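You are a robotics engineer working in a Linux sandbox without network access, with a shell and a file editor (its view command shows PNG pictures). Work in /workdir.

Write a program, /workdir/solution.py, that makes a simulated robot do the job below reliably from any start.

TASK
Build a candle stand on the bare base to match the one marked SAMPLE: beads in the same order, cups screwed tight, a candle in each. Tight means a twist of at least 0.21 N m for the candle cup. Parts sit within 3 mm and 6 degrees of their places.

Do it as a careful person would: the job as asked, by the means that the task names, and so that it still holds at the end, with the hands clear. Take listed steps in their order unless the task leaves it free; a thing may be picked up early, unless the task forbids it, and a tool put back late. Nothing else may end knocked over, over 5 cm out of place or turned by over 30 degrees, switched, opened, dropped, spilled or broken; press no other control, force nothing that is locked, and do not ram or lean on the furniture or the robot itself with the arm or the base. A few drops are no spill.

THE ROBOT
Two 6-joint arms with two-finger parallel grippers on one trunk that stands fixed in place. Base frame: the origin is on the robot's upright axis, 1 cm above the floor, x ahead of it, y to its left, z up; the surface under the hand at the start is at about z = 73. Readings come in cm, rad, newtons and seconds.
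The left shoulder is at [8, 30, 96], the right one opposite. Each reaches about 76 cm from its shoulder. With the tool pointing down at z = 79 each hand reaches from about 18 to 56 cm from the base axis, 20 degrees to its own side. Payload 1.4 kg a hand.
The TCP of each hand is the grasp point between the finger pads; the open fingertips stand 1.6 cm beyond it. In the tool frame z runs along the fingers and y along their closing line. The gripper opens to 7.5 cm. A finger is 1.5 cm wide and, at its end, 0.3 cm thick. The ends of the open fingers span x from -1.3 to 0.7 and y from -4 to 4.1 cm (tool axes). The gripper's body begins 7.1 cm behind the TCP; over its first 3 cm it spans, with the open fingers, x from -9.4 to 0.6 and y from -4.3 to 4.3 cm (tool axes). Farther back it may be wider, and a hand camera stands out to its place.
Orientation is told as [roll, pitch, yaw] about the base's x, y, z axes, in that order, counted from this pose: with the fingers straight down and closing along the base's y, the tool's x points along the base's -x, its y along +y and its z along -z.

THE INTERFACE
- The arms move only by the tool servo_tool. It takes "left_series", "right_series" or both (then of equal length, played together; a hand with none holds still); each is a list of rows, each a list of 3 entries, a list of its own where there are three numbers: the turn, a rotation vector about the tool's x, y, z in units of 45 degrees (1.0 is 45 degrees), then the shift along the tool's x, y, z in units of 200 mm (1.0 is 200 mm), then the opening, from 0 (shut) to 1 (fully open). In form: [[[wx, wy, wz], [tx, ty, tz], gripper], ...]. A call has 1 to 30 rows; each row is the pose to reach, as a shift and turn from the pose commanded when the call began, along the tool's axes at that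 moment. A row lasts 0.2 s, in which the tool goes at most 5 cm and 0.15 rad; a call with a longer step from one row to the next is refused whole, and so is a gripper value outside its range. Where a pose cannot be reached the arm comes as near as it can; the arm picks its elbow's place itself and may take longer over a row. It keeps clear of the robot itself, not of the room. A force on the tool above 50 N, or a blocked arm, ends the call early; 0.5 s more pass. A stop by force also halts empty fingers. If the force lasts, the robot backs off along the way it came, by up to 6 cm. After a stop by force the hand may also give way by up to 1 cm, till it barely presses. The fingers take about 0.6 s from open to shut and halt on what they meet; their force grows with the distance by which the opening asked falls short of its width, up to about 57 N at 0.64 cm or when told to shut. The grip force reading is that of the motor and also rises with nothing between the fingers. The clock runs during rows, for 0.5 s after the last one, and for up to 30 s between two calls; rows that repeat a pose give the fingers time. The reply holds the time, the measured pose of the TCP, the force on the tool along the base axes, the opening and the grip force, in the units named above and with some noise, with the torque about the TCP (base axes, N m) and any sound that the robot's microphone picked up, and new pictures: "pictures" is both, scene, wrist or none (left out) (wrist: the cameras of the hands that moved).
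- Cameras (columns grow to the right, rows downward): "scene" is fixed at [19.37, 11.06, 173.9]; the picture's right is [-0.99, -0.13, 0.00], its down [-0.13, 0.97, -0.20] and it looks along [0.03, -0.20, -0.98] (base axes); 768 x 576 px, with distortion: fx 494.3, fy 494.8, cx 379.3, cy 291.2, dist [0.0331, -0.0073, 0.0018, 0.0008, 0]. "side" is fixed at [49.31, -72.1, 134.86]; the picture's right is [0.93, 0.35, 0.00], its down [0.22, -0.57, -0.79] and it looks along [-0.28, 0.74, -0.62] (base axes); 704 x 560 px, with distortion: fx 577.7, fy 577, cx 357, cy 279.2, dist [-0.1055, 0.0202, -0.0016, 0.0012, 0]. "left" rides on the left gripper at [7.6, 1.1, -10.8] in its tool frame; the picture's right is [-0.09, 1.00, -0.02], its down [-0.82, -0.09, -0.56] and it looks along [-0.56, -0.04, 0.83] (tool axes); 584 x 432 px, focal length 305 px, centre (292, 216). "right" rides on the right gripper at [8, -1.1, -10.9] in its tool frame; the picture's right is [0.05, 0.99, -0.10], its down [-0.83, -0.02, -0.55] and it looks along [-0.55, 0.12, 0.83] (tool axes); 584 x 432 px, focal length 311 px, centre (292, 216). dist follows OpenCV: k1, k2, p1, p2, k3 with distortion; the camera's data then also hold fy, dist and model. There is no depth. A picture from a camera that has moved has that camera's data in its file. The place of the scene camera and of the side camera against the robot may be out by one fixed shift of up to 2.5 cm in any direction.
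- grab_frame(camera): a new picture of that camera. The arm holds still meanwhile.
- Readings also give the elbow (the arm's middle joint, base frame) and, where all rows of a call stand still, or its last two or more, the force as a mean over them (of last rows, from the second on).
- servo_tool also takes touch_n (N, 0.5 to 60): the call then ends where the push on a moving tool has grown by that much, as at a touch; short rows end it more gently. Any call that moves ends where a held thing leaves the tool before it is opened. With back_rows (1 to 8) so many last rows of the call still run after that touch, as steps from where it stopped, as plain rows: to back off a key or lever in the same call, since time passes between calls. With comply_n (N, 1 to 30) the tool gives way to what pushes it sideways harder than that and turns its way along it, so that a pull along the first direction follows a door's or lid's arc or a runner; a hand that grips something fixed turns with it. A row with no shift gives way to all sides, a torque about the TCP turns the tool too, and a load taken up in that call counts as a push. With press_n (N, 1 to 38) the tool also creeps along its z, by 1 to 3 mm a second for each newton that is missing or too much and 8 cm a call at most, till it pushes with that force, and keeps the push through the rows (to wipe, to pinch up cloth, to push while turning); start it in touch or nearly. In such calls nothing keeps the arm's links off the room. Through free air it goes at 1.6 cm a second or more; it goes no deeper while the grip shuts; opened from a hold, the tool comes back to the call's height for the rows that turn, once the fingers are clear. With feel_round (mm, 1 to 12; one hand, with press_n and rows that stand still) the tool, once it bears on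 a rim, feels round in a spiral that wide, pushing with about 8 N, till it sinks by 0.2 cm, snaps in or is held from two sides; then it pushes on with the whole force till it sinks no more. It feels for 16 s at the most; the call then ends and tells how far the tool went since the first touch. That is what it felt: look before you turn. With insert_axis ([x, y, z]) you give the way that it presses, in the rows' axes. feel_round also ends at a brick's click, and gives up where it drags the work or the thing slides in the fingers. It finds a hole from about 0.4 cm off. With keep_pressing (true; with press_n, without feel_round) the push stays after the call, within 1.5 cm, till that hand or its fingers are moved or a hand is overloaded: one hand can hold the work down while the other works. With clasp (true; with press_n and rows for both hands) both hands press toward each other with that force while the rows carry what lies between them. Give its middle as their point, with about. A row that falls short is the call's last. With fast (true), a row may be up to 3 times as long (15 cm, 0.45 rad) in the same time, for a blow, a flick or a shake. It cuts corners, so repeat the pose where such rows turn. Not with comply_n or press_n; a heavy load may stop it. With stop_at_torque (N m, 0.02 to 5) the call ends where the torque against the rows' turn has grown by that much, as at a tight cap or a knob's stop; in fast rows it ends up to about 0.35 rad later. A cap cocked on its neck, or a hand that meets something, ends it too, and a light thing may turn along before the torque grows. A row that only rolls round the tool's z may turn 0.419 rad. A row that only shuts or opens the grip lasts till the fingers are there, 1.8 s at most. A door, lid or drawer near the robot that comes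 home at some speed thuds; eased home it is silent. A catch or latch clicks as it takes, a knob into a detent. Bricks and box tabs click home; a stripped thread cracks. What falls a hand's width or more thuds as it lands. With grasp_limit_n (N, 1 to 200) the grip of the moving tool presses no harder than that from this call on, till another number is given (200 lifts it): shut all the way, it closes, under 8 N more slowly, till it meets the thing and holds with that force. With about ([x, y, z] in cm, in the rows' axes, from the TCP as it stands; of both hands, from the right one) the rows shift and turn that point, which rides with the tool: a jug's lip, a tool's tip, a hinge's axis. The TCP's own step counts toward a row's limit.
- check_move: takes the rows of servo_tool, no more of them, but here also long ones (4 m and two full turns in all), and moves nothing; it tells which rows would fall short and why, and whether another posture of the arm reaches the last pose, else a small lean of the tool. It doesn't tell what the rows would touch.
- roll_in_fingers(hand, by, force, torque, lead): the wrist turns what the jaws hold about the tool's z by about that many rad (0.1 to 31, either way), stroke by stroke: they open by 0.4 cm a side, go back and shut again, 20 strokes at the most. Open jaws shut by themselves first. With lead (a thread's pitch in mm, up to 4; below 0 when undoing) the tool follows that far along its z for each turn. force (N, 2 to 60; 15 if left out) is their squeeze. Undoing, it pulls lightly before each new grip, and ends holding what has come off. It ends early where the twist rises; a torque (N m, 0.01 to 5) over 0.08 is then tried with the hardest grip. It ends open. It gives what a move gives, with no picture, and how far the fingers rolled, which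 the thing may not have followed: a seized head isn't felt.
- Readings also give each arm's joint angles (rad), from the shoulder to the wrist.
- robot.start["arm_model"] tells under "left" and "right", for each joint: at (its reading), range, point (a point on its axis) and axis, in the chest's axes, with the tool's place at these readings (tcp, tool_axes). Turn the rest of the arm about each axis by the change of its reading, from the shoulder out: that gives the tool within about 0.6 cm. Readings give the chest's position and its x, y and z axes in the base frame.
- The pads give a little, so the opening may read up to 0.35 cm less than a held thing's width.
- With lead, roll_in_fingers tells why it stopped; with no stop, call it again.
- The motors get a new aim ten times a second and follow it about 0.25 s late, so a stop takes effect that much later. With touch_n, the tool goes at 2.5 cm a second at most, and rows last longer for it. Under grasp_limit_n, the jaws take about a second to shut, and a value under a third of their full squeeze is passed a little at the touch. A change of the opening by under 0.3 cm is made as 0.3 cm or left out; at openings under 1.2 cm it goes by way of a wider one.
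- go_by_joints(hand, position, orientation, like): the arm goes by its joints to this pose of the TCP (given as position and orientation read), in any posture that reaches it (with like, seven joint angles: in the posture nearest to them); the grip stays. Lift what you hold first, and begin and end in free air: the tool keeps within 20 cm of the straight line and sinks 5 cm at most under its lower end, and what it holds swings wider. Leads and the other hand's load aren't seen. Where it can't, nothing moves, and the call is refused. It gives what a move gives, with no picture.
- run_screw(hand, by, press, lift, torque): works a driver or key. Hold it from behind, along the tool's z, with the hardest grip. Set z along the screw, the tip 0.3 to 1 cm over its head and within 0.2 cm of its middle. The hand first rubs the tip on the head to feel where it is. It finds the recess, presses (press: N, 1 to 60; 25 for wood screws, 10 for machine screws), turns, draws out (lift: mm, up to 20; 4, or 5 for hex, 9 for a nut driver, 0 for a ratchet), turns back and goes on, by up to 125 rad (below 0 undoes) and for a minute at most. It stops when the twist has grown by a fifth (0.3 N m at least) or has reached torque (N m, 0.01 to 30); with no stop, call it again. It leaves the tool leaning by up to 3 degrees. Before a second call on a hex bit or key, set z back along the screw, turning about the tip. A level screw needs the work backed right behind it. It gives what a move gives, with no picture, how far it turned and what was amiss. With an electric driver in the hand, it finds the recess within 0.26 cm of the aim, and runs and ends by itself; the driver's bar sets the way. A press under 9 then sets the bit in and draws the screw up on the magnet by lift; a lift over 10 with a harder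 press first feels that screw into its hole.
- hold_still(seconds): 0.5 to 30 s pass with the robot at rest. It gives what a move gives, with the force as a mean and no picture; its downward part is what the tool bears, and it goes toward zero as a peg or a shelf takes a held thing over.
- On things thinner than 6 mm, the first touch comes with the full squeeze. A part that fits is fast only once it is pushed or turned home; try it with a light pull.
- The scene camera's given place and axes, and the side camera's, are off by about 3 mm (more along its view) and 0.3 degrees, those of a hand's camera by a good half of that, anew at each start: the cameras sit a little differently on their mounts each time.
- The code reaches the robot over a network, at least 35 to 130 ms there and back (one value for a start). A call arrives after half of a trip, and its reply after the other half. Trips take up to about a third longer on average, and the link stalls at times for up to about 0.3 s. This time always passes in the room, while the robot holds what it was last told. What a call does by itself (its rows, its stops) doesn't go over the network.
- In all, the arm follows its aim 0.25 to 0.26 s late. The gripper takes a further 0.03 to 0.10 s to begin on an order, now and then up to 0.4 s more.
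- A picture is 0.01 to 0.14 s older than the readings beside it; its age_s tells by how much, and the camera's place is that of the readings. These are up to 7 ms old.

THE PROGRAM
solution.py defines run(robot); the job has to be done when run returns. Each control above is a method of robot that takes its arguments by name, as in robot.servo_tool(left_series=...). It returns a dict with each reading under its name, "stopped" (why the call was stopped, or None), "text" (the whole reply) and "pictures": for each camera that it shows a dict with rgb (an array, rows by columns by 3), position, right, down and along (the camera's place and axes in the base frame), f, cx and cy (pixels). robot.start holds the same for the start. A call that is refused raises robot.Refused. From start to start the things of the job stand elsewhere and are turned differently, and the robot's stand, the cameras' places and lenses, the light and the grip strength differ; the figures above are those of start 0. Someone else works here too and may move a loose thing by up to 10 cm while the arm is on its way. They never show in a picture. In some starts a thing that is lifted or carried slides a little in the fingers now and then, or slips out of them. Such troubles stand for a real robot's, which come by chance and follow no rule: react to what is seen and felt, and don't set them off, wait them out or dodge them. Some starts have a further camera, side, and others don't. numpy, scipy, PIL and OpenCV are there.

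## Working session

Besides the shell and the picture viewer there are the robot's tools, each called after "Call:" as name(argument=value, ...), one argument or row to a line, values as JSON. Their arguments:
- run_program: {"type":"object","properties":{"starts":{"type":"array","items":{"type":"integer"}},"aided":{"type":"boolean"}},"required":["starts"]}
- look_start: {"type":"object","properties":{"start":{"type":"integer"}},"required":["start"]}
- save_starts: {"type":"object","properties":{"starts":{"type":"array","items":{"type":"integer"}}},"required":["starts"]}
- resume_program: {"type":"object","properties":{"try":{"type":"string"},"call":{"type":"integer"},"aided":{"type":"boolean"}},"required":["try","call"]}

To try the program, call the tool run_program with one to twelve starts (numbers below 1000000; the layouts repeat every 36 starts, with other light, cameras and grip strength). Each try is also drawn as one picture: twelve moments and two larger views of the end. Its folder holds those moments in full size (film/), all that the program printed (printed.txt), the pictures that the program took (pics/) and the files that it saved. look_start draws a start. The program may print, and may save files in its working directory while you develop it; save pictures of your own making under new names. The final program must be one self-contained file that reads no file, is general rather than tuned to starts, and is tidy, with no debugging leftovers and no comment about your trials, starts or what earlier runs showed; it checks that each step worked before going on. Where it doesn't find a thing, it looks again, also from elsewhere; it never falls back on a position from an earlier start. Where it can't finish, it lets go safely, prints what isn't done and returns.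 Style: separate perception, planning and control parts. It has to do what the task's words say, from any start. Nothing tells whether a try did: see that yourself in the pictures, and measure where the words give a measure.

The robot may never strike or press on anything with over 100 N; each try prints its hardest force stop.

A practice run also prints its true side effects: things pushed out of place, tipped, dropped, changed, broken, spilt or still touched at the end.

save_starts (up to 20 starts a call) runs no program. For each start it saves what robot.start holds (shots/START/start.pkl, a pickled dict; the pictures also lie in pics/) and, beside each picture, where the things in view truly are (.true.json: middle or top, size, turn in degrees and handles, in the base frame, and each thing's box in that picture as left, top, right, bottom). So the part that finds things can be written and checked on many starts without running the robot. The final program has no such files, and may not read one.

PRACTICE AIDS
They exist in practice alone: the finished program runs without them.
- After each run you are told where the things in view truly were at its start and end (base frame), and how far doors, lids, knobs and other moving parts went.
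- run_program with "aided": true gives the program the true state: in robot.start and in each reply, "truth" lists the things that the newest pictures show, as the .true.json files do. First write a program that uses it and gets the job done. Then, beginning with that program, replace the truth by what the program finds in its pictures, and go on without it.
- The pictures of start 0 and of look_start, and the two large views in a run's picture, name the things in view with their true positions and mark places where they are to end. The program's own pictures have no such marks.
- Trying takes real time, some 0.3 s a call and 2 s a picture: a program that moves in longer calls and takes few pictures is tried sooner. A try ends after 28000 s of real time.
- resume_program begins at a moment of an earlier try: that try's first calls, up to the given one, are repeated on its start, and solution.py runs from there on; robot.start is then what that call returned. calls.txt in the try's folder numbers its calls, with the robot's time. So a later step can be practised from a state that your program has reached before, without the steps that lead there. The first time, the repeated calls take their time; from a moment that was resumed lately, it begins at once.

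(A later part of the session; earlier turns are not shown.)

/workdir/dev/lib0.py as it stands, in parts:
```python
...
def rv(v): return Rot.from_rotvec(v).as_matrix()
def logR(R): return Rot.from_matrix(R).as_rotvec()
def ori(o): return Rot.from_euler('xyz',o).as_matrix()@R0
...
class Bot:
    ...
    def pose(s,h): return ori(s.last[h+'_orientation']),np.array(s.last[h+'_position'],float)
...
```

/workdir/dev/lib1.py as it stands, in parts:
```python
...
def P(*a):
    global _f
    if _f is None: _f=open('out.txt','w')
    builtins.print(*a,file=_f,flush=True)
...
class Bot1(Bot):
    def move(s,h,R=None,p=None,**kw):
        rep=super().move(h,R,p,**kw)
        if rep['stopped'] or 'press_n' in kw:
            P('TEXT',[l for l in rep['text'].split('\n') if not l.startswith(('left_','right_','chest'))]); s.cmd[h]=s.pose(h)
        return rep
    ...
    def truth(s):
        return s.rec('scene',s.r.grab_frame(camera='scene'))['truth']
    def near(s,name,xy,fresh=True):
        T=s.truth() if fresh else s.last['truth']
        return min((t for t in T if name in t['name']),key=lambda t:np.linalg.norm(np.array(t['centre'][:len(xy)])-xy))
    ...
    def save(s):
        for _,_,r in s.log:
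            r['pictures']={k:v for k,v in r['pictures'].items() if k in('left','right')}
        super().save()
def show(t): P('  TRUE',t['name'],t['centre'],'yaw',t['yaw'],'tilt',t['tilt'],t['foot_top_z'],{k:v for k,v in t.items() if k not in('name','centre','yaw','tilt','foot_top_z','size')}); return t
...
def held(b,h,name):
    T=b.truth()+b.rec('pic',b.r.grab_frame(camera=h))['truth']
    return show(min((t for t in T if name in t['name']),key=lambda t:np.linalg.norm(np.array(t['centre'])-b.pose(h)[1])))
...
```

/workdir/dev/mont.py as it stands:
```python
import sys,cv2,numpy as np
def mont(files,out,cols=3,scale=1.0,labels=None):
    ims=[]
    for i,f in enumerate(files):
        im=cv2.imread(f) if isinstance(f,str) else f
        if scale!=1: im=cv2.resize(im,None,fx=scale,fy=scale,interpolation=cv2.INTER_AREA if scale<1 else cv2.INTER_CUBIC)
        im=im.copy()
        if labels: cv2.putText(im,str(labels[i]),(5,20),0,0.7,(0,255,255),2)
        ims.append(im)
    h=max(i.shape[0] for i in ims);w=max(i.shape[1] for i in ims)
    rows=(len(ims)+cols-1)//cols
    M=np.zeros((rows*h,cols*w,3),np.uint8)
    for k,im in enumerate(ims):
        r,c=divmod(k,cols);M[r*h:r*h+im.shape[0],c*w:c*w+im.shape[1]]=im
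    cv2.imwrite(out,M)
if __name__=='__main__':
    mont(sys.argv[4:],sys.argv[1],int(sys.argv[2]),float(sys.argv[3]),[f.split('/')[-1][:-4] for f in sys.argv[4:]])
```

```bash
cd /workdir; mkdir -p src; cat > src/a_geometry.py <<'E'
"""Builds a candle stand like the sample: threads the beads, screws on the cups, sets the candles.

The file has four parts: geometry, perception, planning and control. Lengths are in cm and
angles in radians, in the robot's base frame unless a name says otherwise.
"""
import itertools
from dataclasses import dataclass, field

import cv2
import numpy as np
from scipy import ndimage
from scipy.optimize import linear_sum_assignment
from scipy.spatial.transform import Rotation

# ======================================================================================
# Geometry
# ======================================================================================

HANDS = ("left", "right")
UP = np.array([0.0, 0.0, 1.0])
TOOL_DOWN = np.diag([-1.0, 1.0, -1.0])
JOINTS = [0, 1, 3, 4, 5, 6]  # the readings hold an unused third joint
FULL_OPENING = 7.5
DEG = np.pi / 180


def norm(v):
    return np.linalg.norm(v, axis=-1)


def unit(v):
    v = np.asarray(v, float)
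    return v / np.maximum(norm(v), 1e-12)[..., None]


def turn(vector):
    """Rotation matrix of a rotation vector."""
    return cv2.Rodrigues(np.asarray(vector, float))[0]


def turn_vector(matrix):
    return Rotation.from_matrix(matrix).as_rotvec()


def wrap(angle, period=2 * np.pi):
    return (angle + period / 2) % period - period / 2


def heading(angle):
    """Level unit vector(s) at that angle from the base's x."""
    return np.stack([np.cos(angle), np.sin(angle), np.zeros_like(angle)], axis=-1)


def bearing(v):
    return np.arctan2(v[..., 1], v[..., 0])


def angle_about(axis, a, b):
    """Angle that turns a to b about the axis."""
    return np.arctan2(axis @ np.cross(a, b), a @ b - (a @ axis) * (b @ axis))


def attitude(yaw, lean=0.0, toward=None):
    """Tool axes with the fingers down at that yaw, then leant to point toward a bearing."""
    toward = yaw if toward is None else toward
    return turn(lean * heading(toward - np.pi / 2)) @ turn(yaw * UP) @ TOOL_DOWN


@dataclass
class Pose:
    """A frame: its axes are the columns of R, its origin is p."""
    R: np.ndarray
    p: np.ndarray

    def __matmul__(self, other):
        return Pose(self.R @ other.R, self.R @ other.p + self.p)

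    def inverse(self):
        return Pose(self.R.T, -self.R.T @ self.p)

    def to_world(self, points):
        return np.asarray(points) @ self.R.T + self.p

    def to_local(self, points):
        return (np.asarray(points) - self.p) @ self.R

    def shifted(self, shift):
        return Pose(self.R, self.p + shift)

    def toward(self, other, share):
        step = turn(share * turn_vector(other.R @ self.R.T))
        return Pose(step @ self.R, self.p + share * (other.p - self.p))

    def gap(self, other):
        """Distance and angle to another pose."""
        return norm(other.p - self.p), norm(turn_vector(other.R @ self.R.T))


class Chain:
    """Kinematics of one arm: a swivel, three pitch joints, a side joint and a roll."""

    LINK_MASSES = (1.4, 1.0, 0.45, 0.4, 0.6)  # kg, rough: only used to shape the sag

    def __init__(self, model, chest):
        self.at = np.array(model["at"])[JOINTS]
        self.limits = np.array(model["range"])[JOINTS]
        self.axes = unit(np.array(model["axis"])[JOINTS]) @ chest.R.T
        self.points = chest.to_world(np.array(model["point"])[JOINTS])
        axes = Rotation.from_matrix(np.array(model["tool_axes"]).T).as_matrix()
        self.tool = chest @ Pose(axes, np.array(model["tcp"]))
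        self.shoulder = self.points[0]
        self.outward = np.cross(self.axes[1], UP)
        wrist = self.points[5] + self.axes[5] * (self.axes[5] @ (self.points[4] - self.points[5]))
        self.wrist_in_tool = self.tool.to_local(wrist)
        corners = np.array([*self.points[1:4], wrist]) - self.shoulder
        flat = corners @ UP + 1j * (corners @ self.outward)  # the arm's plane as complex numbers
        self.root, self.links = flat[0], np.diff(flat)

    def forward(self, q):
        """The tool's pose, and each joint's axis and a point on it."""
        moved = Pose(np.eye(3), np.zeros(3))
        axes, points = np.empty((6, 3)), np.empty((6, 3))
        for k in range(6):
            axes[k], points[k] = moved.R @ self.axes[k], moved.to_world(self.points[k])
            step = turn(self.axes[k] * (q[k] - self.at[k]))
            moved = moved @ Pose(step, self.points[k] - step @ self.points[k])
        return moved @ self.tool, axes, points

    def gravity_torques(self, q):
        tool, axes, points = self.forward(q)
        centres = np.array([(points[1] + points[2]) / 2, (points[2] + points[3]) / 2,
                            points[4], points[5], points[5] + 5 * tool.R[:, 2]])
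        weights = -0.0981 * np.outer(self.LINK_MASSES, UP)
        moments = np.cross(centres[None] - points[:, None], weights[None])
        return np.triu(np.einsum("jlk,jk->jl", moments, axes), -1).sum(axis=1)

    def inverse(self, pose):
        """Joint angles for a pose with the elbow up, and the reach that is left over."""
        wrist = pose.to_world(self.wrist_in_tool) - self.shoulder
        outward = unit(wrist * [1, 1, 0])
        last = pose.R[:, 2] @ UP + 1j * (pose.R[:, 2] @ outward)
        last *= abs(self.links[2]) / max(abs(last), 1e-9)
        span = wrist @ UP + 1j * (wrist @ outward) - last - self.root
        upper, fore = abs(self.links[0]), abs(self.links[1])
        cosine = (upper ** 2 + abs(span) ** 2 - fore ** 2) / (2 * upper * abs(span))
        first = upper * span / abs(span) * np.exp(-1j * np.arccos(np.clip(cosine, -1, 1)))
        pitches = np.angle(np.array([first, span - first, last]) / self.links)
        swivel = angle_about(self.axes[0], self.outward, outward)
        carried = turn(swivel * self.axes[0]) @ turn(pitches[2] * self.axes[1])
        rest = carried.T @ pose.R @ self.tool.R.T
        side = angle_about(self.axes[4], self.axes[5], rest @ self.axes[5])
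        rest = turn(-side * self.axes[4]) @ rest
        roll = angle_about(self.axes[5], self.axes[4], rest @ self.axes[4])
        change = np.r_[swivel, np.diff(pitches, prepend=0.0), side, roll]
        middle = self.limits.mean(axis=1)
        return middle + wrap(self.at + change - middle), upper + fore - abs(span)

    def reaches(self, pose, slack=0.5, margin=0.04):
        q, left_over = self.inverse(pose)
        inside = np.all(q > self.limits[:, 0] + margin) and np.all(q < self.limits[:, 1] - margin)
        return bool(inside and left_over > slack)
E
cat > dev/fr0.py <<'E'
import sys,pickle; sys.path.insert(0,'src'); sys.path.insert(0,'dev')
from a_geometry import *
from lib0 import ori
np.set_printoptions(suppress=True,precision=1,linewidth=200)
log=pickle.load(open('runs/005_start4/log.pkl','rb'))
st=log[0][2]; ch=Chain(st['arm_model']['left'],Pose(np.eye(3),np.array(st['chest position'])))
prev=None;pc=None
for i,(t,c,r) in enumerate(log):
    if 'left_position' not in r: continue
    q=np.array(r['left_joint angles'])[JOINTS]
    qm,_=ch.inverse(Pose(ori(r['left_orientation']),np.array(r['left_position'])))
    qc,lo=ch.inverse(Pose(*c['left']))
    if prev is not None and (i<58) and (i<20 or i>30): print(t,'cmd step',(qc-pc)*1e3,'moved',(qm-prev)*1e3,'lag',(qc-qm)*1e3)
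    prev=qm;pc=qc
print((qm-q)*1e3)
E
python3 dev/fr0.py
```

```text
move cmd step [0. 0. 0. 0. 0. 0.] moved [-0.1 -2.   1.9 -1.7  0.9 -0.1] lag [ 0.1  2.  -1.9  1.7 -0.9  0.1]
move cmd step [ -42.6  284.9   -1.  -286.    -4.5  -40.6] moved [ -38.1  284.3   -1.7 -275.7   -1.   -36.2] lag [-4.4  2.5 -1.3 -8.6 -4.4 -4.4]
fine cmd step [-0.7  2.5 -3.5  1.1 -0.  -0.7] moved [-0.7  3.4 -4.1  0.6  0.  -2.7] lag [-4.4  1.5 -0.7 -8.2 -4.4 -2.4]
fine cmd step [-0.7  2.5 -3.5  1.1 -0.  -0.7] moved [-0.2  1.2 -2.7 -2.1 -0.6 -0.2] lag [-4.9  2.8 -1.6 -5.1 -3.8 -2.9]
fine cmd step [-0.7  2.5 -3.6  1.1 -0.  -0.7] moved [-3.2  3.5 -3.2  0.6 -0.4 -1.2] lag [-2.5  1.8 -2.  -4.6 -3.4 -2.5]
fine cmd step [-0.7  2.5 -3.6  1.1 -0.  -0.7] moved [ 0.2  0.2 -0.2  0.1 -0.   0.2] lag [-3.4  4.2 -5.3 -3.6 -3.4 -3.4]
fine cmd step [-0.7  2.5 -3.6  1.1 -0.  -0.7] moved [ 0.7  4.6 -7.5  0.2  1.2  0.7] lag [-4.8  2.1 -1.4 -2.7 -4.6 -4.8]
fine cmd step [ 0.7 -2.5  3.6 -1.1  0.   0.7] moved [-1.7 -0.4  1.3 -1.8 -1.8 -1.7] lag [-2.4 -0.   0.8 -2.  -2.8 -2.4]
fine cmd step [ 0.7 -2.5  3.6 -1.1  0.   0.7] moved [ 0.8 -0.  -0.7  0.8  0.  -1.2] lag [-2.4 -2.5  5.2 -3.9 -2.8 -0.4]
fine cmd step [ 0.7 -2.5  3.6 -1.1  0.   0.7] moved [ 0.5 -1.   2.6 -0.8  1.8  0.5] lag [-2.2 -4.   6.1 -4.1 -4.6 -0.2]
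fine cmd step [ 0.7 -2.5  3.5 -1.1  0.   0.7] moved [-0.2 -1.8  5.9 -1.4 -1.2 -0.2] lag [-1.2 -4.7  3.8 -3.8 -3.4  0.8]
fine cmd step [ 0.7 -2.5  3.5 -1.1  0.   0.7] moved [1.1 0.5 0.4 1.7 1.  1.1] lag [-1.6 -7.7  6.9 -6.6 -4.4  0.4]
fine cmd step [ 0.7 -2.5  3.5 -1.1  0.   0.7] moved [ 0.6 -3.8  5.8 -2.  -0.   0.6] lag [-1.4 -6.4  4.6 -5.6 -4.4  0.6]
fine cmd step [ 0.7 -2.5  3.5 -1.   0.   0.7] moved [ 1.  -3.6  5.1 -1.5  0.  -1. ] lag [-1.7 -5.3  3.  -5.1 -4.4  2.3]
fine cmd step [ 0.8 -2.5  3.5 -1.   0.   0.8] moved [ 1.1 -0.6  0.8 -0.2 -0.   1.1] lag [-2.  -7.2  5.7 -5.9 -4.4  2. ]
fine cmd step [ 0.8 -2.5  3.5 -1.   0.   0.8] moved [-1.3 -2.4  4.2 -1.8  0.  -1.3] lag [ 0.  -7.3  5.  -5.1 -4.4  4. ]
fine cmd step [-1.7 -1.1  1.5 -0.5 -0.  -1.7] moved [-1.4 -0.   0.1 -0.  -0.   0.6] lag [-0.3 -8.3  6.5 -5.5 -4.4  1.7]
fine cmd step [-1.7 -1.1  1.5 -0.4 -0.  -1.7] moved [ 0.4 -0.2  0.3 -0.1 -0.   0.4] lag [-2.4 -9.2  7.7 -5.9 -4.4 -0.4]
fine cmd step [-1.7 -1.1  1.5 -0.4 -0.  -1.7] moved [-1.7 -1.9  2.8 -0.8  0.  -1.7] lag [-2.3 -8.3  6.5 -5.5 -4.4 -0.3]
fine cmd step [ 0.  -0.4 -2.2  2.6  0.   0. ] moved [0. 0. 0. 0. 0. 0.] lag [ 2.7 -1.  -4.1 -0.6 -3.   4.7]
fine cmd step [ 0.  -0.4 -2.2  2.6  0.   0. ] moved [ 0.6 -1.6 -0.9  0.7  0.8 -0.4] lag [ 2.1  0.1 -5.4  1.4 -3.8  5.1]
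fine cmd step [ 0.  -0.4 -2.2  2.6  0.   0. ] moved [-0.4  0.6 -5.7  5.1  0.  -0.4] lag [ 2.5 -0.9 -1.9 -1.1 -3.8  5.5]
fine cmd step [ 0.  -0.4 -2.2  2.6  0.   0. ] moved [ 0.1  0.5 -0.7  0.2 -0.   0.1] lag [ 2.4 -1.9 -3.3  1.3 -3.8  5.4]
fine cmd step [ 0.  -0.4 -2.2  2.6  0.   0. ] moved [ 0.8 -0.  -4.7  2.9  0.8  0.8] lag [ 1.6 -2.3 -0.8  1.1 -4.6  4.6]
fine cmd step [ 0.   0.4  2.2 -2.6  0.   0. ] moved [ 1.1 -0.8  0.3  0.1 -0.9  1.1] lag [ 0.5 -1.1  1.1 -1.7 -3.7  3.5]
fine cmd step [ 0.   0.4  2.2 -2.6  0.   0. ] moved [-0.6 -0.3  0.9 -0.5 -0.   0.4] lag [ 1.1 -0.3  2.4 -3.8 -3.7  3.1]
fine cmd step [ 0.   0.4  2.2 -2.6  0.   0. ] moved [-0.1  0.5  0.1 -0.6  0.  -0.1] lag [ 1.2 -0.4  4.5 -5.8 -3.7  3.2]
fine cmd step [ 0.   0.4  2.2 -2.6  0.   0. ] moved [-0.2 -0.2  0.2 -0.1  0.  -0.2] lag [ 1.4  0.2  6.5 -8.3 -3.7  3.4]
fine cmd step [ 0.   0.4  2.2 -2.6  0.   0. ] moved [ 0.2 -0.1  4.1 -4.1 -0.   0.2] lag [ 1.2  0.8  4.5 -6.9 -3.7  3.2]
fine cmd step [ 0.   0.5  2.2 -2.6  0.   0. ] moved [ 0.2  0.6  2.  -2.6 -0.   0.2] lag [ 1.   0.6  4.7 -7.  -3.7  3. ]
fine cmd step [ 0.   0.5  2.2 -2.6  0.   0. ] moved [ 0.7  0.3  0.1 -2.2  0.8  0.7] lag [ 0.3  0.8  6.8 -7.4 -4.5  2.3]
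fine cmd step [ 0.   0.5  2.1 -2.6  0.   0. ] moved [-0.6 -0.  -0.4  0.4 -0.  -0.6] lag [  0.9   1.3   9.3 -10.4  -4.5   2.9]
fine cmd step [ 0.   0.5  2.1 -2.6  0.   0. ] moved [-0.1 -0.1  4.  -5.2 -0.5 -0.1] lag [ 1.   1.9  7.5 -7.8 -4.   3. ]
still cmd step [0. 0. 0. 0. 0. 0.] moved [ 0.   0.1  0.3 -0.4  0.   0. ] lag [ 1.   1.9  7.1 -7.5 -4.   3. ]
rand cmd step [ 317.5  145.8 -506.3  340.2  181.1  277. ] moved [ 317.   136.9 -483.6  323.   175.3  277.8] lag [  1.5  10.8 -15.6   9.7   1.9   2.2]
rand cmd step [-525.8 -333.5  736.  -526.3 -324.6 -219.4] moved [-524.6 -323.5  726.  -519.9 -318.6 -217.3] lag [ 0.2  0.8 -5.5  3.4 -4.1  0.1]
rand cmd step [ 68.8  82.2 -86.  192.9  27.8  42.4] moved [ 65.7  75.7 -79.  183.2  18.4  37.4] lag [  3.4   7.2 -12.5  13.1   5.3   5.1]
rand cmd step [  197.8     8.6  -473.6   314.4   -77.5 -1582.4] moved [  197.5    16.3  -477.5   322.2   -68.9 -1571.9] lag [ 3.6 -0.5 -8.7  5.3 -3.4 -5.5]
rand cmd step [-142.7   26.9  188.3 -205.9   78.9 1521.6] moved [-135.3   31.1  174.9 -196.8   72.3 1509.4] lag [-3.8 -4.8  4.7 -3.8  3.2  6.7]
rand cmd step [   89.5   -22.3   110.7    -5.1    69.2 -1033.4] moved [   83.8   -23.3   111.7    -7.6    70.8 -1022.7] lag [ 1.9 -3.8  3.7 -1.3  1.6 -4. ]
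rand cmd step [  88.1   81.8   -2.4 -129.6  -46.3  934.3] moved [  86.4   73.9   -7.1 -123.2  -43.4  921.1] lag [ 3.6  4.1  8.5 -7.8 -1.3  9.2]
rand cmd step [-109.6  150.  -193.8  105.1 -164.7  585.9] moved [-103.9  148.9 -179.9   93.2 -163.6  591.5] lag [-2.1  5.2 -5.4  4.1 -2.4  3.6]
rand cmd step [ 185.1  328.1 -545.4  373.3  223.8 -946.2] moved [ 121.   252.5 -417.4  290.2  144.9 -687.7] lag [  62.    80.8 -133.4   87.2   76.4 -254.9]
rand cmd step [ -78.7 -335.6  563.9 -197.2  153.5  332.3] moved [ -28.7 -311.2  526.7 -132.6  130.8  362.2] lag [  11.9   56.3  -96.2   22.6   99.2 -284.8]
rand cmd step [ -53.   198.4 -579.4  266.  -151.2   70.6] moved [ -85.7   83.7 -382.4  134.8  -99.2   46.5] lag [  44.6  170.9 -293.2  153.8   47.2 -260.7]
rand cmd step [ -78.3 -260.9  337.  -141.8   -1.4 1008.6] moved [ -50.6 -228.9  259.4  -74.9    4.3 1040.5] lag [  16.9  139.  -215.6   86.9   41.5 -292.6]
[-1.2  1.3 -1.7 -0.1  0.6  0.8]
```

```bash
cd /workdir; python3 - <<'E'
import sys,glob,cv2,numpy as np; sys.path.insert(0,'dev')
from mont import mont
a=sorted(glob.glob('runs/006_start0/pics/*right.png'));b=sorted(glob.glob('runs/006_start36/pics/*right.png'))
fs=[a[i] for i in(2,4,5,6,8)]+[b[i] for i in(2,4,5,6,12)]
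ims=[cv2.imread(f)[140:300,205:365] for f in fs]
ims=[(255*(i/255)**.7).astype(np.uint8) for i in ims]
mont(ims,'view/a.png',5,2.4,[f[-13:-10] for f in fs])
E
```

```text
(no output)
```

View /workdir/view/a.png

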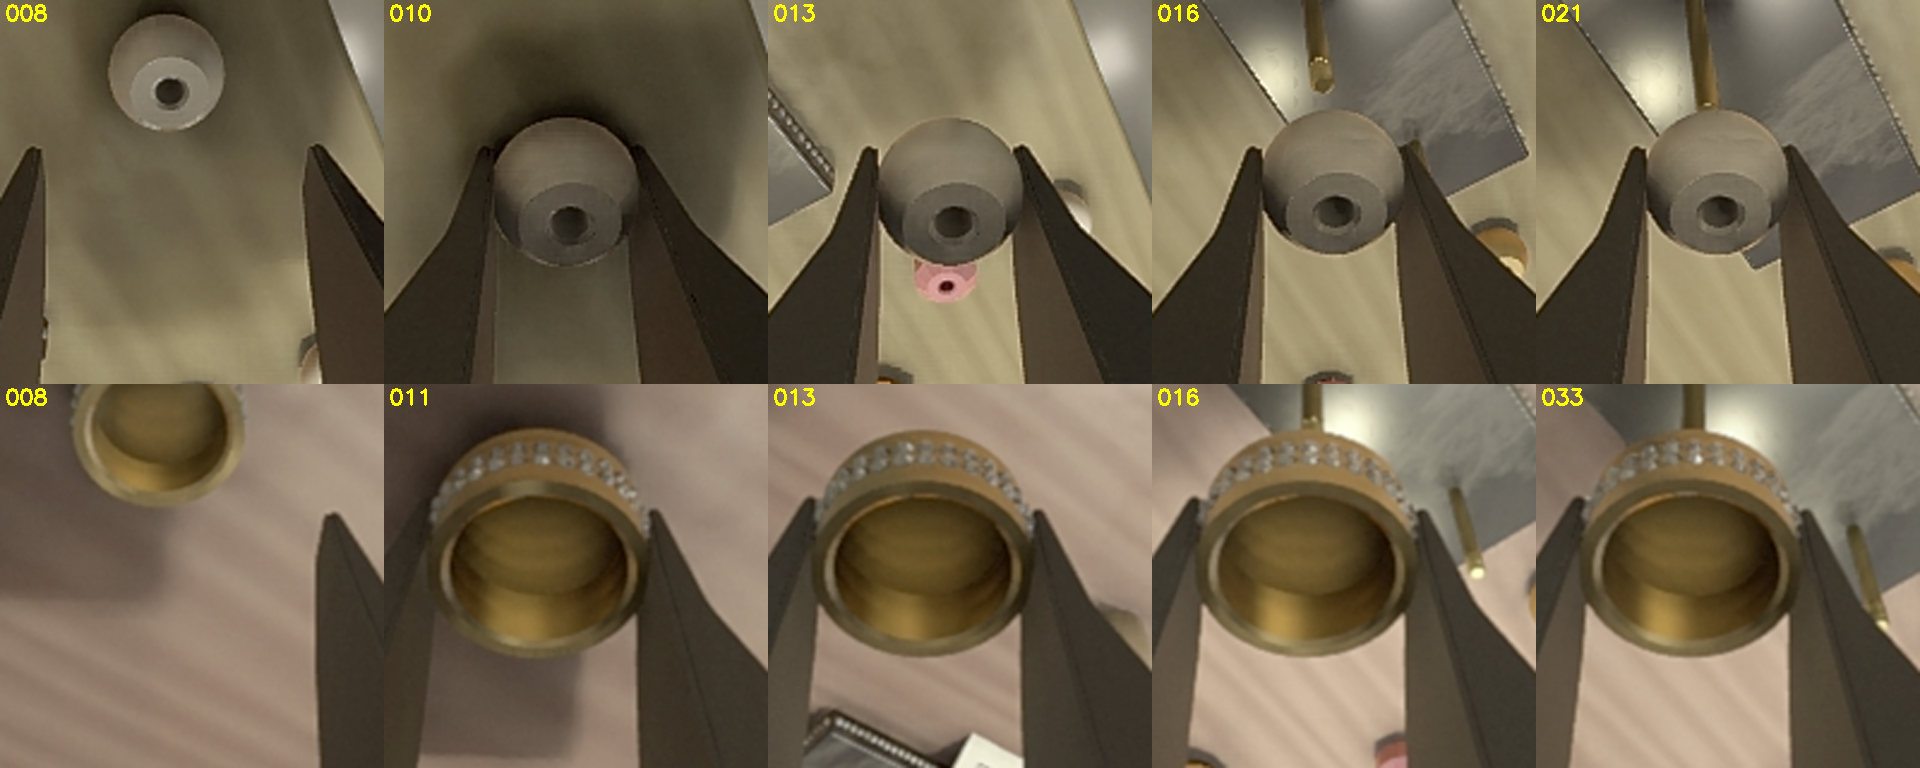

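```bash
cd /workdir; cat > dev/prof.py <<'E'
import sys,pickle; sys.path.insert(0,'src'); sys.path.insert(0,'dev')
from a_geometry import *
from lib0 import ori
from mont import mont
ims=[]
for s,cn,h,y,S in((4,'side','right',-3.9,3.2),(4,'left','left',-3.75,4),):
    d=pickle.load(open(f'shots/{s}/start.pkl','rb'));p=d['pictures'][cn]
    T=Pose(ori(d[h+'_orientation']),np.array(d[h+'_position']))
    C=Pose(np.array([p['right'],p['down'],p['along']]).T,p['position'])
    K=np.array([[p['f'],0,p['cx']],[0,p.get('fy',p['f']),p['cy']],[0,0,1]])
    pr=lambda X:cv2.projectPoints(C.to_local(T.to_world(np.array(X,float))),np.zeros(3),np.zeros(3),K,np.array(p.get('dist',[0.]*5)))[0][:,0]*S
    im=cv2.resize((255*(p['rgb'][...,::-1]/255)**.5).astype(np.uint8),None,fx=S,fy=S,interpolation=cv2.INTER_CUBIC)
    st=2 if cn=='side' else 1
    for x in (range(-16,13,2) if st==2 else range(-8,2)):
        for z in (range(-26,3,2) if st==2 else range(-7,3)):
            w=tuple(pr([[x,y,z]])[0].astype(int)); cv2.circle(im,w,2,(0,0,255) if x==0 or z==0 else (0,255,0),-1)
    ims.append(cv2.getRectSubPix(im,(800,800),tuple(pr([[-2,y,-10 if st==2 else -2]])[0])))
mont(ims,'view/a.png',2)
E
python3 dev/prof.py; grep -n roll runs/006_start36/calls.txt | head -2
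cat > solution.py <<'E'
import sys; sys.path.insert(0,'/workdir/dev')
from lib1 import *
h='right'
def run(robot):
    b=Bot1(robot); b.g[h]=0
    try:
        R,p=b.pose(h); z=R[:,2]; p=p+z*.4
        c=p+R@np.array([0,.12,0])
        def at(a,**kw):
            a0=at.a; n=int(np.ceil(abs(a-a0)/.8))
            for k in range(1,n+1):
                Q=rv(z*(a0+(a-a0)*k/n)); r=b.move(h,Q@R,c+Q@(p-c),tag='turn' if k==n else 'x',**kw)
            at.a=a; return r
        at.a=0
        for i in range(9):
            b.move(h,g=.65,tag='x'); at(-1.4); b.move(h,g=0,grasp_limit_n=20,tag='x'); at(1.4); held(b,h,'cup'); show(b.near('base',[0,0],False))
    except Exception:
        import traceback; P(traceback.format_exc())
    finally: b.save()
E
```

```text
39:39 56.4 s roll_in_fingers
42:42 81.6 s roll_in_fingers
```

View /workdir/view/a.png

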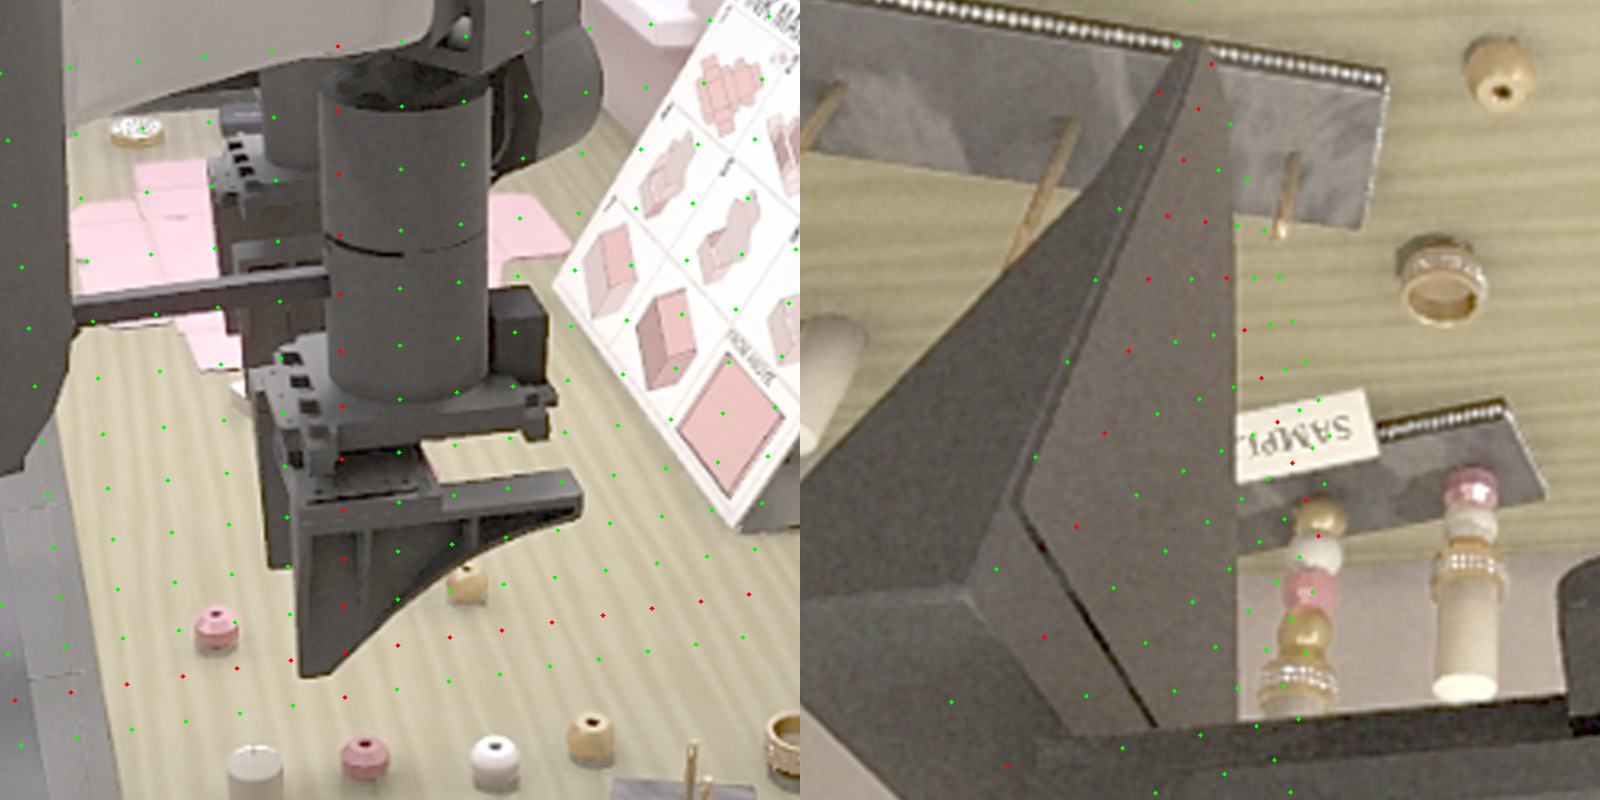

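Call:
resume_program(
  try="runs/006_start36",
  call=38,
  aided=true,
)

```text
start 36: the program ran to its end; ended at 186 s after 106 calls; force stops 0; side effects: the hand isn't clear of cs cup0; picture: runs/007_start36/film.png
truly, at the start (base frame, cm): bare stand base middle [33.8, -7.1, 78.6], turned -99.0 degrees; crystal bead middle [47.8, 12.1, 74.1], turned -46.0 degrees; pearl bead middle [23.2, 0.3, 74.1], turned -117.0 degrees; wax candle middle [18.6, -22.3, 76.4], turned -17.0 degrees; metal bead middle [35.8, 9.3, 74.1], turned 10.0 degrees; pearl bead middle [25.8, 12.9, 74.1], turned -120.0 degrees; crystal bead middle [22.9, -34.9, 74.1], turned -149.0 degrees; metal bead middle [53.8, -0.8, 74.1], turned 74.0 degrees; wax candle middle [24.7, -16.2, 76.4], turned -149.0 degrees; crystal bead middle [31.3, 11.8, 74.1], turned -114.0 degrees; pearl bead middle [35.1, 27.7, 74.1], turned -128.0 degrees; wax candle middle [48.6, -19.7, 76.4], turned -65.0 degrees; candle cup middle [37.0, -34.3, 74.4], turned 68.0 degrees; candle cup middle [56.3, 5.2, 74.4], turned 112.0 degrees; candle cup middle [39.5, 16.5, 74.4], turned -111.0 degrees; earring box middle [45.7, 44.2, 73.9], turned -86.0 degrees
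truly, at the end (base frame, cm): bare stand base middle [32.1, -9.6, 78.6], turned -112.0 degrees; crystal bead middle [47.8, 12.1, 74.1], turned -46.0 degrees; pearl bead middle [23.2, 0.3, 74.1], turned -117.0 degrees; wax candle middle [18.6, -22.3, 76.4], turned -17.0 degrees; metal bead middle [35.8, 9.3, 74.1], turned 10.0 degrees; pearl bead middle [25.8, 12.9, 74.1], turned -120.0 degrees; crystal bead middle [22.9, -34.9, 74.1], turned -149.0 degrees; metal bead middle [53.8, -0.8, 74.1], turned 74.0 degrees; wax candle middle [23.3, -15.9, 76.4], turned -150.0 degrees; crystal bead middle [31.3, 11.8, 74.1], turned -114.0 degrees; pearl bead middle [35.1, 27.7, 74.1], turned -128.0 degrees; wax candle middle [48.6, -19.7, 76.4], turned -65.0 degrees; candle cup middle [32.1, -9.6, 84.7], turned 117.0 degrees; candle cup middle [56.3, 5.2, 74.4], turned 112.0 degrees; candle cup middle [39.5, 16.5, 74.4], turned -111.0 degrees; earring box middle [45.7, 44.2, 73.9], turned -86.0 degrees
```

```bash
cd /workdir; cat $(ls -d runs/007*)/out.txt | cut -c1-300| grep -v '^x ' | sed 's/real [0-9.]* //; s/ {}$//; s/ None$//'
```

```text
turn right t=32.6 err [-0.03 -0.05 -1.06] [-0.3  0.6 -0.3] F [4.3, 4.6, -0.2] [-0.09, -0.01, -0.08] w 4.85 0.1
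turn right t=41.5 err [-0.01 -0.07 -1.34] [-1.1 -0.   1. ] F [6.6, 3.2, 0.3] [0.09, 0.08, 0.12] w 3.66 15.9
  TRUE candle cup [33.8, -7.1, 85.0] yaw -74.0 tilt 0 [83.6, 86.3]
  TRUE bare stand base [33.8, -7.1, 78.6] yaw -99.0 tilt 0 [73.0, 84.1]
turn right t=50.3 err [ 0.    0.03 -1.12] [-0.6  0.6 -0.2] F [3.4, 2.2, -0.8] [-0.02, 0.01, -0.04] w 4.86 0.0
turn right t=59.3 err [-0.   -0.15 -1.24] [-1.1 -0.   0.9] F [2.8, 2.5, 0.0] [0.07, -0.03, 0.03] w 3.58 16.6
  TRUE candle cup [33.8, -7.1, 84.9] yaw 127.0 tilt 0 [83.6, 86.2]
  TRUE bare stand base [33.8, -7.1, 78.6] yaw -99.0 tilt 0 [73.0, 84.1]
turn right t=68.0 err [-0.07 -0.04 -1.01] [-0.4  0.6 -0.3] F [4.9, 4.4, -0.1] [-0.09, -0.02, -0.07] w 4.88 0.0
turn right t=77.1 err [ 0.06 -0.17 -1.3 ] [-1.  -0.2  0.6] F [5.2, 3.0, -0.3] [-0.01, 0.04, 0.07] w 3.65 16.7
  TRUE candle cup [33.8, -7.1, 84.9] yaw -32.0 tilt 0 [83.5, 86.2]
  TRUE bare stand base [33.8, -7.1, 78.6] yaw -99.0 tilt 0 [73.0, 84.1]
turn right t=85.7 err [-0.05 -0.02 -1.07] [-0.4  0.5  0. ] F [5.6, 5.8, -0.9] [-0.1, -0.04, -0.08] w 4.85 0.1
turn right t=94.5 err [-0.02 -0.11 -1.32] [-1.1  0.3  1. ] F [3.7, 1.2, -0.2] [0.24, -0.13, 0.07] w 3.7 16.7
  TRUE candle cup [33.7, -7.0, 84.8] yaw 169.0 tilt 0 [83.5, 86.1]
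  TRUE bare stand base [33.7, -7.0, 78.6] yaw -99.0 tilt 0 [73.0, 84.1]
turn right t=103.1 err [-0.08 -0.05 -1.12] [-0.4  0.3 -0.2] F [-2.0, -4.2, 0.3] [0.04, 0.0, -0.06] w 4.9 0.0
turn right t=112.2 err [ 0.01 -0.14 -1.27] [-1.2  0.1  0.9] F [7.6, 6.3, -0.2] [-0.01, 0.01, 0.07] w 3.62 16.5
  TRUE candle cup [33.7, -7.0, 84.8] yaw 9.0 tilt 0 [83.5, 86.1]
  TRUE bare stand base [33.7, -7.0, 78.6] yaw -99.0 tilt 0 [73.0, 84.1]
turn right t=120.8 err [-0.02 -0.01 -1.09] [-0.6  0.5 -0.7] F [2.3, 3.0, -1.4] [0.0, -0.01, -0.07] w 4.91 0.0
turn right t=129.9 err [-0.   -0.12 -1.2 ] [-0.9  0.2  0.5] F [6.1, 3.0, -1.1] [0.0, 0.06, 0.13] w 3.65 15.8
  TRUE candle cup [33.7, -7.0, 84.7] yaw -145.0 tilt 0 [83.4, 86.1]
  TRUE bare stand base [33.7, -7.0, 78.6] yaw -99.0 tilt 0 [73.0, 84.1]
turn right t=138.3 err [-0.08  0.03 -1.09] [-0.5  0.6 -0.4] F [-1.0, -1.9, -0.3] [0.03, 0.0, -0.08] w 4.83 0.0
turn right t=148.2 err [ 0.94 -0.67 -1.22] [-1.9 -1.7  6.5] F [1.1, 0.8, -1.3] [-0.04, -0.05, -0.02] w 0.0 22.0 stopped in row 6 (right hand): the held thing left the tool; the commanded pose is now the measured one
TEXT ['t: 148.2', "right joints allow a turn about the tool's z of: [0.873, -3.316]", 'stopped in row 6 (right hand): the held thing left the tool; the commanded pose is now the measured one']
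  TRUE candle cup [32.5, -6.3, 84.7] yaw 123.0 tilt 0 [83.4, 86.0]
  TRUE bare stand base [32.5, -6.3, 78.6] yaw -105.0 tilt 0 [73.0, 84.1]
turn right t=156.8 err [-0.72  0.06 -0.22] [-0.   2.  -0.3] F [5.8, 4.7, -1.0] [0.03, 0.08, -0.05] w 4.83 0.3
TEXT ['t: 162.6', "right joints allow a turn about the tool's z of: [2.269, -1.92]", 'stopped in row 5 (right hand): the held thing left the tool; the commanded pose is now the measured one']
turn right t=166.4 err [0.9  0.6  0.04] [ 0.5 -2.3  0.1] F [7.1, 4.2, 0.2] [0.08, 0.09, 0.06] w 0.0 0.0
  TRUE candle cup [32.8, -7.7, 84.7] yaw 117.0 tilt 0 [83.4, 86.0]
  TRUE bare stand base [32.8, -7.7, 78.6] yaw -112.0 tilt 0 [73.0, 84.1]
turn right t=175.1 err [-0.16  0.99  0.01] [ 2.2  0.7 -0.5] F [-1.1, 2.2, 0.8] [-0.01, -0.05, -0.12] w 4.86 0.4
turn right t=185.9 err [-0.07  0.08 -0.18] [-0.   0.3  0.5] F [5.9, 4.4, 0.4] [-0.06, -0.01, 0.06] w 0.0 44.2
  TRUE candle cup [32.1, -9.6, 84.7] yaw 117.0 tilt 0 [83.4, 86.0]
  TRUE bare stand base [32.1, -9.6, 78.6] yaw -112.0 tilt 0 [73.0, 84.1]
```

```bash
cd /workdir; awk '$2>137 && $2<149' runs/007_start36/calls.txt
cat > solution.py <<'E'
import sys; sys.path.insert(0,'/workdir/dev')
from lib1 import *
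h='right'
def run(robot):
    b=Bot1(robot)
    try:
        R,p=b.pose(h); z=R[:,2]; p=p-z*.8
        c=p+R@np.array([0,.12,0])
        def at(a,**kw):
            Q=rv(z*a); r=b.move(h,Q@R,c+Q@(p-c),tag='x',**kw)
            cu=min((t for t in r['truth'] if 'cup' in t['name']),key=lambda t:-t['centre'][2]); ba=r['truth'][0]
            Rm,pm=b.pose(h)
            P('cmd %.1f read %.1f'%(np.degrees(a),np.degrees(logR(Rm@R.T)@z)),'cup',cu['yaw'],'base',ba['yaw'],ba['centre'][:2],'T',r[h+'_wrist_torque'],'F',r[h+'_force'],'w',r[h+'_grip_width'],r[h+'_grip_force'],'dp',np.round(pm-p,2),r['stopped'] or '',r.get('sound',''))
        b.truth(); at(0)
        b.move(h,g=0,grasp_limit_n=45,tag='x'); b.r.grab_frame(camera=h)
        for a in [20,40,50]+list(range(56,116,3))+[108,104]: at(np.radians(a))
        b.move(h,g=.65,tag='x'); at(np.radians(104))
    except Exception:
        import traceback; P(traceback.format_exc())
    finally: b.save()
E
```

```text
113 138.3 s servo_tool
114 139.9 s servo_tool
115 141.7 s servo_tool
116 143.6 s servo_tool
117 145.3 s servo_tool
118 148.2 s servo_tool
119 148.3 s grab_frame
120 148.4 s grab_frame
```

Call:
resume_program(
  try="runs/007_start36",
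  call=113,
  aided=true,
)

```text
start 36: the program ran to its end; ended at 164 s after 31 calls; force stops 0; side effects: the hand isn't clear of cs cup0; picture: runs/008_start36/film.png
truly, at the start (base frame, cm): bare stand base middle [33.8, -7.1, 78.6], turned -99.0 degrees; crystal bead middle [47.8, 12.1, 74.1], turned -46.0 degrees; pearl bead middle [23.2, 0.3, 74.1], turned -117.0 degrees; wax candle middle [18.6, -22.3, 76.4], turned -17.0 degrees; metal bead middle [35.8, 9.3, 74.1], turned 10.0 degrees; pearl bead middle [25.8, 12.9, 74.1], turned -120.0 degrees; crystal bead middle [22.9, -34.9, 74.1], turned -149.0 degrees; metal bead middle [53.8, -0.8, 74.1], turned 74.0 degrees; wax candle middle [24.7, -16.2, 76.4], turned -149.0 degrees; crystal bead middle [31.3, 11.8, 74.1], turned -114.0 degrees; pearl bead middle [35.1, 27.7, 74.1], turned -128.0 degrees; wax candle middle [48.6, -19.7, 76.4], turned -65.0 degrees; candle cup middle [37.0, -34.3, 74.4], turned 68.0 degrees; candle cup middle [56.3, 5.2, 74.4], turned 112.0 degrees; candle cup middle [39.5, 16.5, 74.4], turned -111.0 degrees; earring box middle [45.7, 44.2, 73.9], turned -86.0 degrees
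truly, at the end (base frame, cm): bare stand base middle [33.7, -7.0, 78.6], turned -119.0 degrees; crystal bead middle [47.8, 12.1, 74.1], turned -46.0 degrees; pearl bead middle [23.2, 0.3, 74.1], turned -117.0 degrees; wax candle middle [18.6, -22.3, 76.4], turned -17.0 degrees; metal bead middle [35.8, 9.3, 74.1], turned 10.0 degrees; pearl bead middle [25.8, 12.9, 74.1], turned -120.0 degrees; crystal bead middle [22.9, -34.9, 74.1], turned -149.0 degrees; metal bead middle [53.8, -0.8, 74.1], turned 74.0 degrees; wax candle middle [23.4, -16.2, 76.4], turned -145.0 degrees; crystal bead middle [31.3, 11.8, 74.1], turned -114.0 degrees; pearl bead middle [35.1, 27.7, 74.1], turned -128.0 degrees; wax candle middle [48.6, -19.7, 76.4], turned -65.0 degrees; candle cup middle [33.7, -7.0, 84.7], turned 111.0 degrees; candle cup middle [56.3, 5.2, 74.4], turned 112.0 degrees; candle cup middle [39.5, 16.5, 74.4], turned -111.0 degrees; earring box middle [45.7, 44.2, 73.9], turned -86.0 degrees
```

```bash
cd /workdir; cat $(ls -d runs/008*)/out.txt | cut -c1-250| grep -v '^x ' 
```

```text
cmd 0.0 read -0.2 cup -145.0 base -99.0 [33.7, -7.0] T [0.03, -0.04, 0.02] F [-0.9, -0.9, -1.4] w 4.83 0.1 dp [-0.12 -0.11 -0.18]  
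cmd 20.0 read 18.7 cup -164.0 base -99.0 [33.6, -7.0] T [-0.13, 0.27, 0.09] F [-2.0, -3.2, -0.3] w 3.7 44.5 dp [-0.05 -0.18 -0.07]  
cmd 40.0 read 38.7 cup 176.0 base -99.0 [33.7, -7.0] T [-0.1, 0.26, 0.05] F [-1.2, -2.0, -0.2] w 3.7 43.4 dp [-0.09 -0.19 -0.1 ]  
cmd 50.0 read 48.6 cup 166.0 base -99.0 [33.7, -7.0] T [0.13, 0.32, 0.12] F [1.8, -0.4, 0.3] w 3.7 44.1 dp [-0.06 -0.18 -0.1 ]  
cmd 56.0 read 54.5 cup 160.0 base -99.0 [33.7, -7.0] T [0.23, 0.14, 0.09] F [-6.4, -7.5, 0.2] w 3.7 44.0 dp [-0.12 -0.2  -0.14]  
cmd 59.0 read 57.6 cup 157.0 base -99.0 [33.7, -7.0] T [-0.1, 0.19, 0.13] F [-4.3, -3.5, 0.5] w 3.7 44.0 dp [-0.04 -0.3  -0.11]  
cmd 62.0 read 60.4 cup 154.0 base -99.0 [33.7, -7.0] T [0.2, 0.1, 0.06] F [2.4, 1.4, 0.1] w 3.7 43.9 dp [-0.04 -0.24 -0.11]  
cmd 65.0 read 63.5 cup 151.0 base -99.0 [33.7, -7.0] T [0.06, 0.19, 0.16] F [6.1, 3.5, 0.5] w 3.7 44.2 dp [-0.08 -0.16 -0.09]  
cmd 68.0 read 66.3 cup 149.0 base -99.0 [33.7, -7.0] T [-0.11, 0.16, 0.15] F [-5.5, -4.3, -0.1] w 3.7 43.8 dp [-0.06 -0.32 -0.15]  
cmd 71.0 read 69.0 cup 146.0 base -99.0 [33.7, -7.0] T [-0.04, 0.09, 0.16] F [-2.2, -2.2, 0.2] w 3.7 44.3 dp [-0.06 -0.33 -0.14]  
cmd 74.0 read 72.1 cup 143.0 base -99.0 [33.7, -7.0] T [-0.08, 0.03, 0.21] F [-6.0, -4.9, -0.4] w 3.7 43.7 dp [-0.07 -0.35 -0.16]  
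cmd 77.0 read 75.0 cup 140.0 base -99.0 [33.7, -7.0] T [0.04, 0.05, 0.15] F [-2.7, -2.9, 0.3] w 3.7 44.0 dp [-0.08 -0.33 -0.16]  
cmd 80.0 read 77.8 cup 137.0 base -99.0 [33.6, -7.0] T [0.16, 0.12, 0.21] F [2.4, 1.8, 0.3] w 3.7 44.2 dp [-0.06 -0.29 -0.14]  
cmd 83.0 read 80.6 cup 135.0 base -100.0 [33.6, -7.0] T [0.1, 0.11, 0.22] F [1.0, 0.8, -0.4] w 3.7 44.2 dp [-0.08 -0.29 -0.15]  
cmd 86.0 read 83.5 cup 132.0 base -100.0 [33.6, -7.0] T [0.06, 0.03, 0.2] F [1.1, 0.5, 0.9] w 3.7 44.5 dp [-0.13 -0.28 -0.17]  
cmd 89.0 read 86.7 cup 129.0 base -100.0 [33.6, -7.0] T [0.16, -0.01, 0.23] F [2.4, 2.1, -0.3] w 3.7 44.1 dp [-0.11 -0.27 -0.18]  
cmd 92.0 read 89.2 cup 126.0 base -102.0 [33.6, -6.9] T [0.0, 0.01, 0.26] F [3.6, 3.5, 0.8] w 3.7 43.8 dp [-0.13 -0.23 -0.18]  
cmd 95.0 read 92.2 cup 123.0 base -105.0 [33.6, -6.9] T [0.05, -0.04, 0.37] F [3.4, 0.9, 1.4] w 3.7 43.8 dp [-0.14 -0.13 -0.21]  
cmd 98.0 read 95.7 cup 120.0 base -108.0 [33.5, -6.8] T [-0.16, -0.07, 0.3] F [6.4, 5.9, -0.2] w 3.7 43.3 dp [-0.21 -0.07 -0.18]  
cmd 101.0 read 98.2 cup 118.0 base -110.0 [33.6, -6.8] T [0.14, -0.01, 0.35] F [-3.9, -4.7, -0.1] w 3.68 43.8 dp [-0.2  -0.1  -0.22]  
cmd 104.0 read 101.2 cup 115.0 base -113.0 [33.6, -6.8] T [0.12, -0.01, 0.27] F [-0.1, -0.8, 0.1] w 3.68 43.5 dp [-0.13 -0.12 -0.22]  
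cmd 107.0 read 104.5 cup 112.0 base -116.0 [33.7, -6.8] T [0.15, 0.02, 0.28] F [5.1, 1.7, -0.8] w 3.68 43.3 dp [-0.11 -0.07 -0.18]  
cmd 110.0 read 107.0 cup 110.0 base -118.0 [33.6, -6.7] T [0.05, -0.01, 0.32] F [1.3, 1.9, 0.2] w 3.68 43.3 dp [-0.12 -0.05 -0.22]  
cmd 113.0 read 110.0 cup 107.0 base -121.0 [33.6, -6.7] T [0.04, -0.02, 0.32] F [1.5, 2.6, 0.3] w 3.68 43.4 dp [-0.14 -0.07 -0.22]  
cmd 108.0 read 108.5 cup 108.0 base -121.0 [33.6, -6.8] T [-0.18, -0.09, -0.21] F [-1.0, 0.0, 0.3] w 3.68 43.3 dp [-0.19 -0.11 -0.22]  
cmd 104.0 read 105.1 cup 111.0 base -119.0 [33.7, -7.0] T [-0.12, -0.06, -0.24] F [-2.7, -2.1, 0.9] w 3.68 43.8 dp [-0.18 -0.19 -0.22]  
cmd 104.0 read 104.3 cup 111.0 base -119.0 [33.7, -7.0] T [0.04, -0.04, -0.05] F [-0.2, 0.1, -0.5] w 4.88 0.1 dp [-0.04 -0.15  0.  ]  
```

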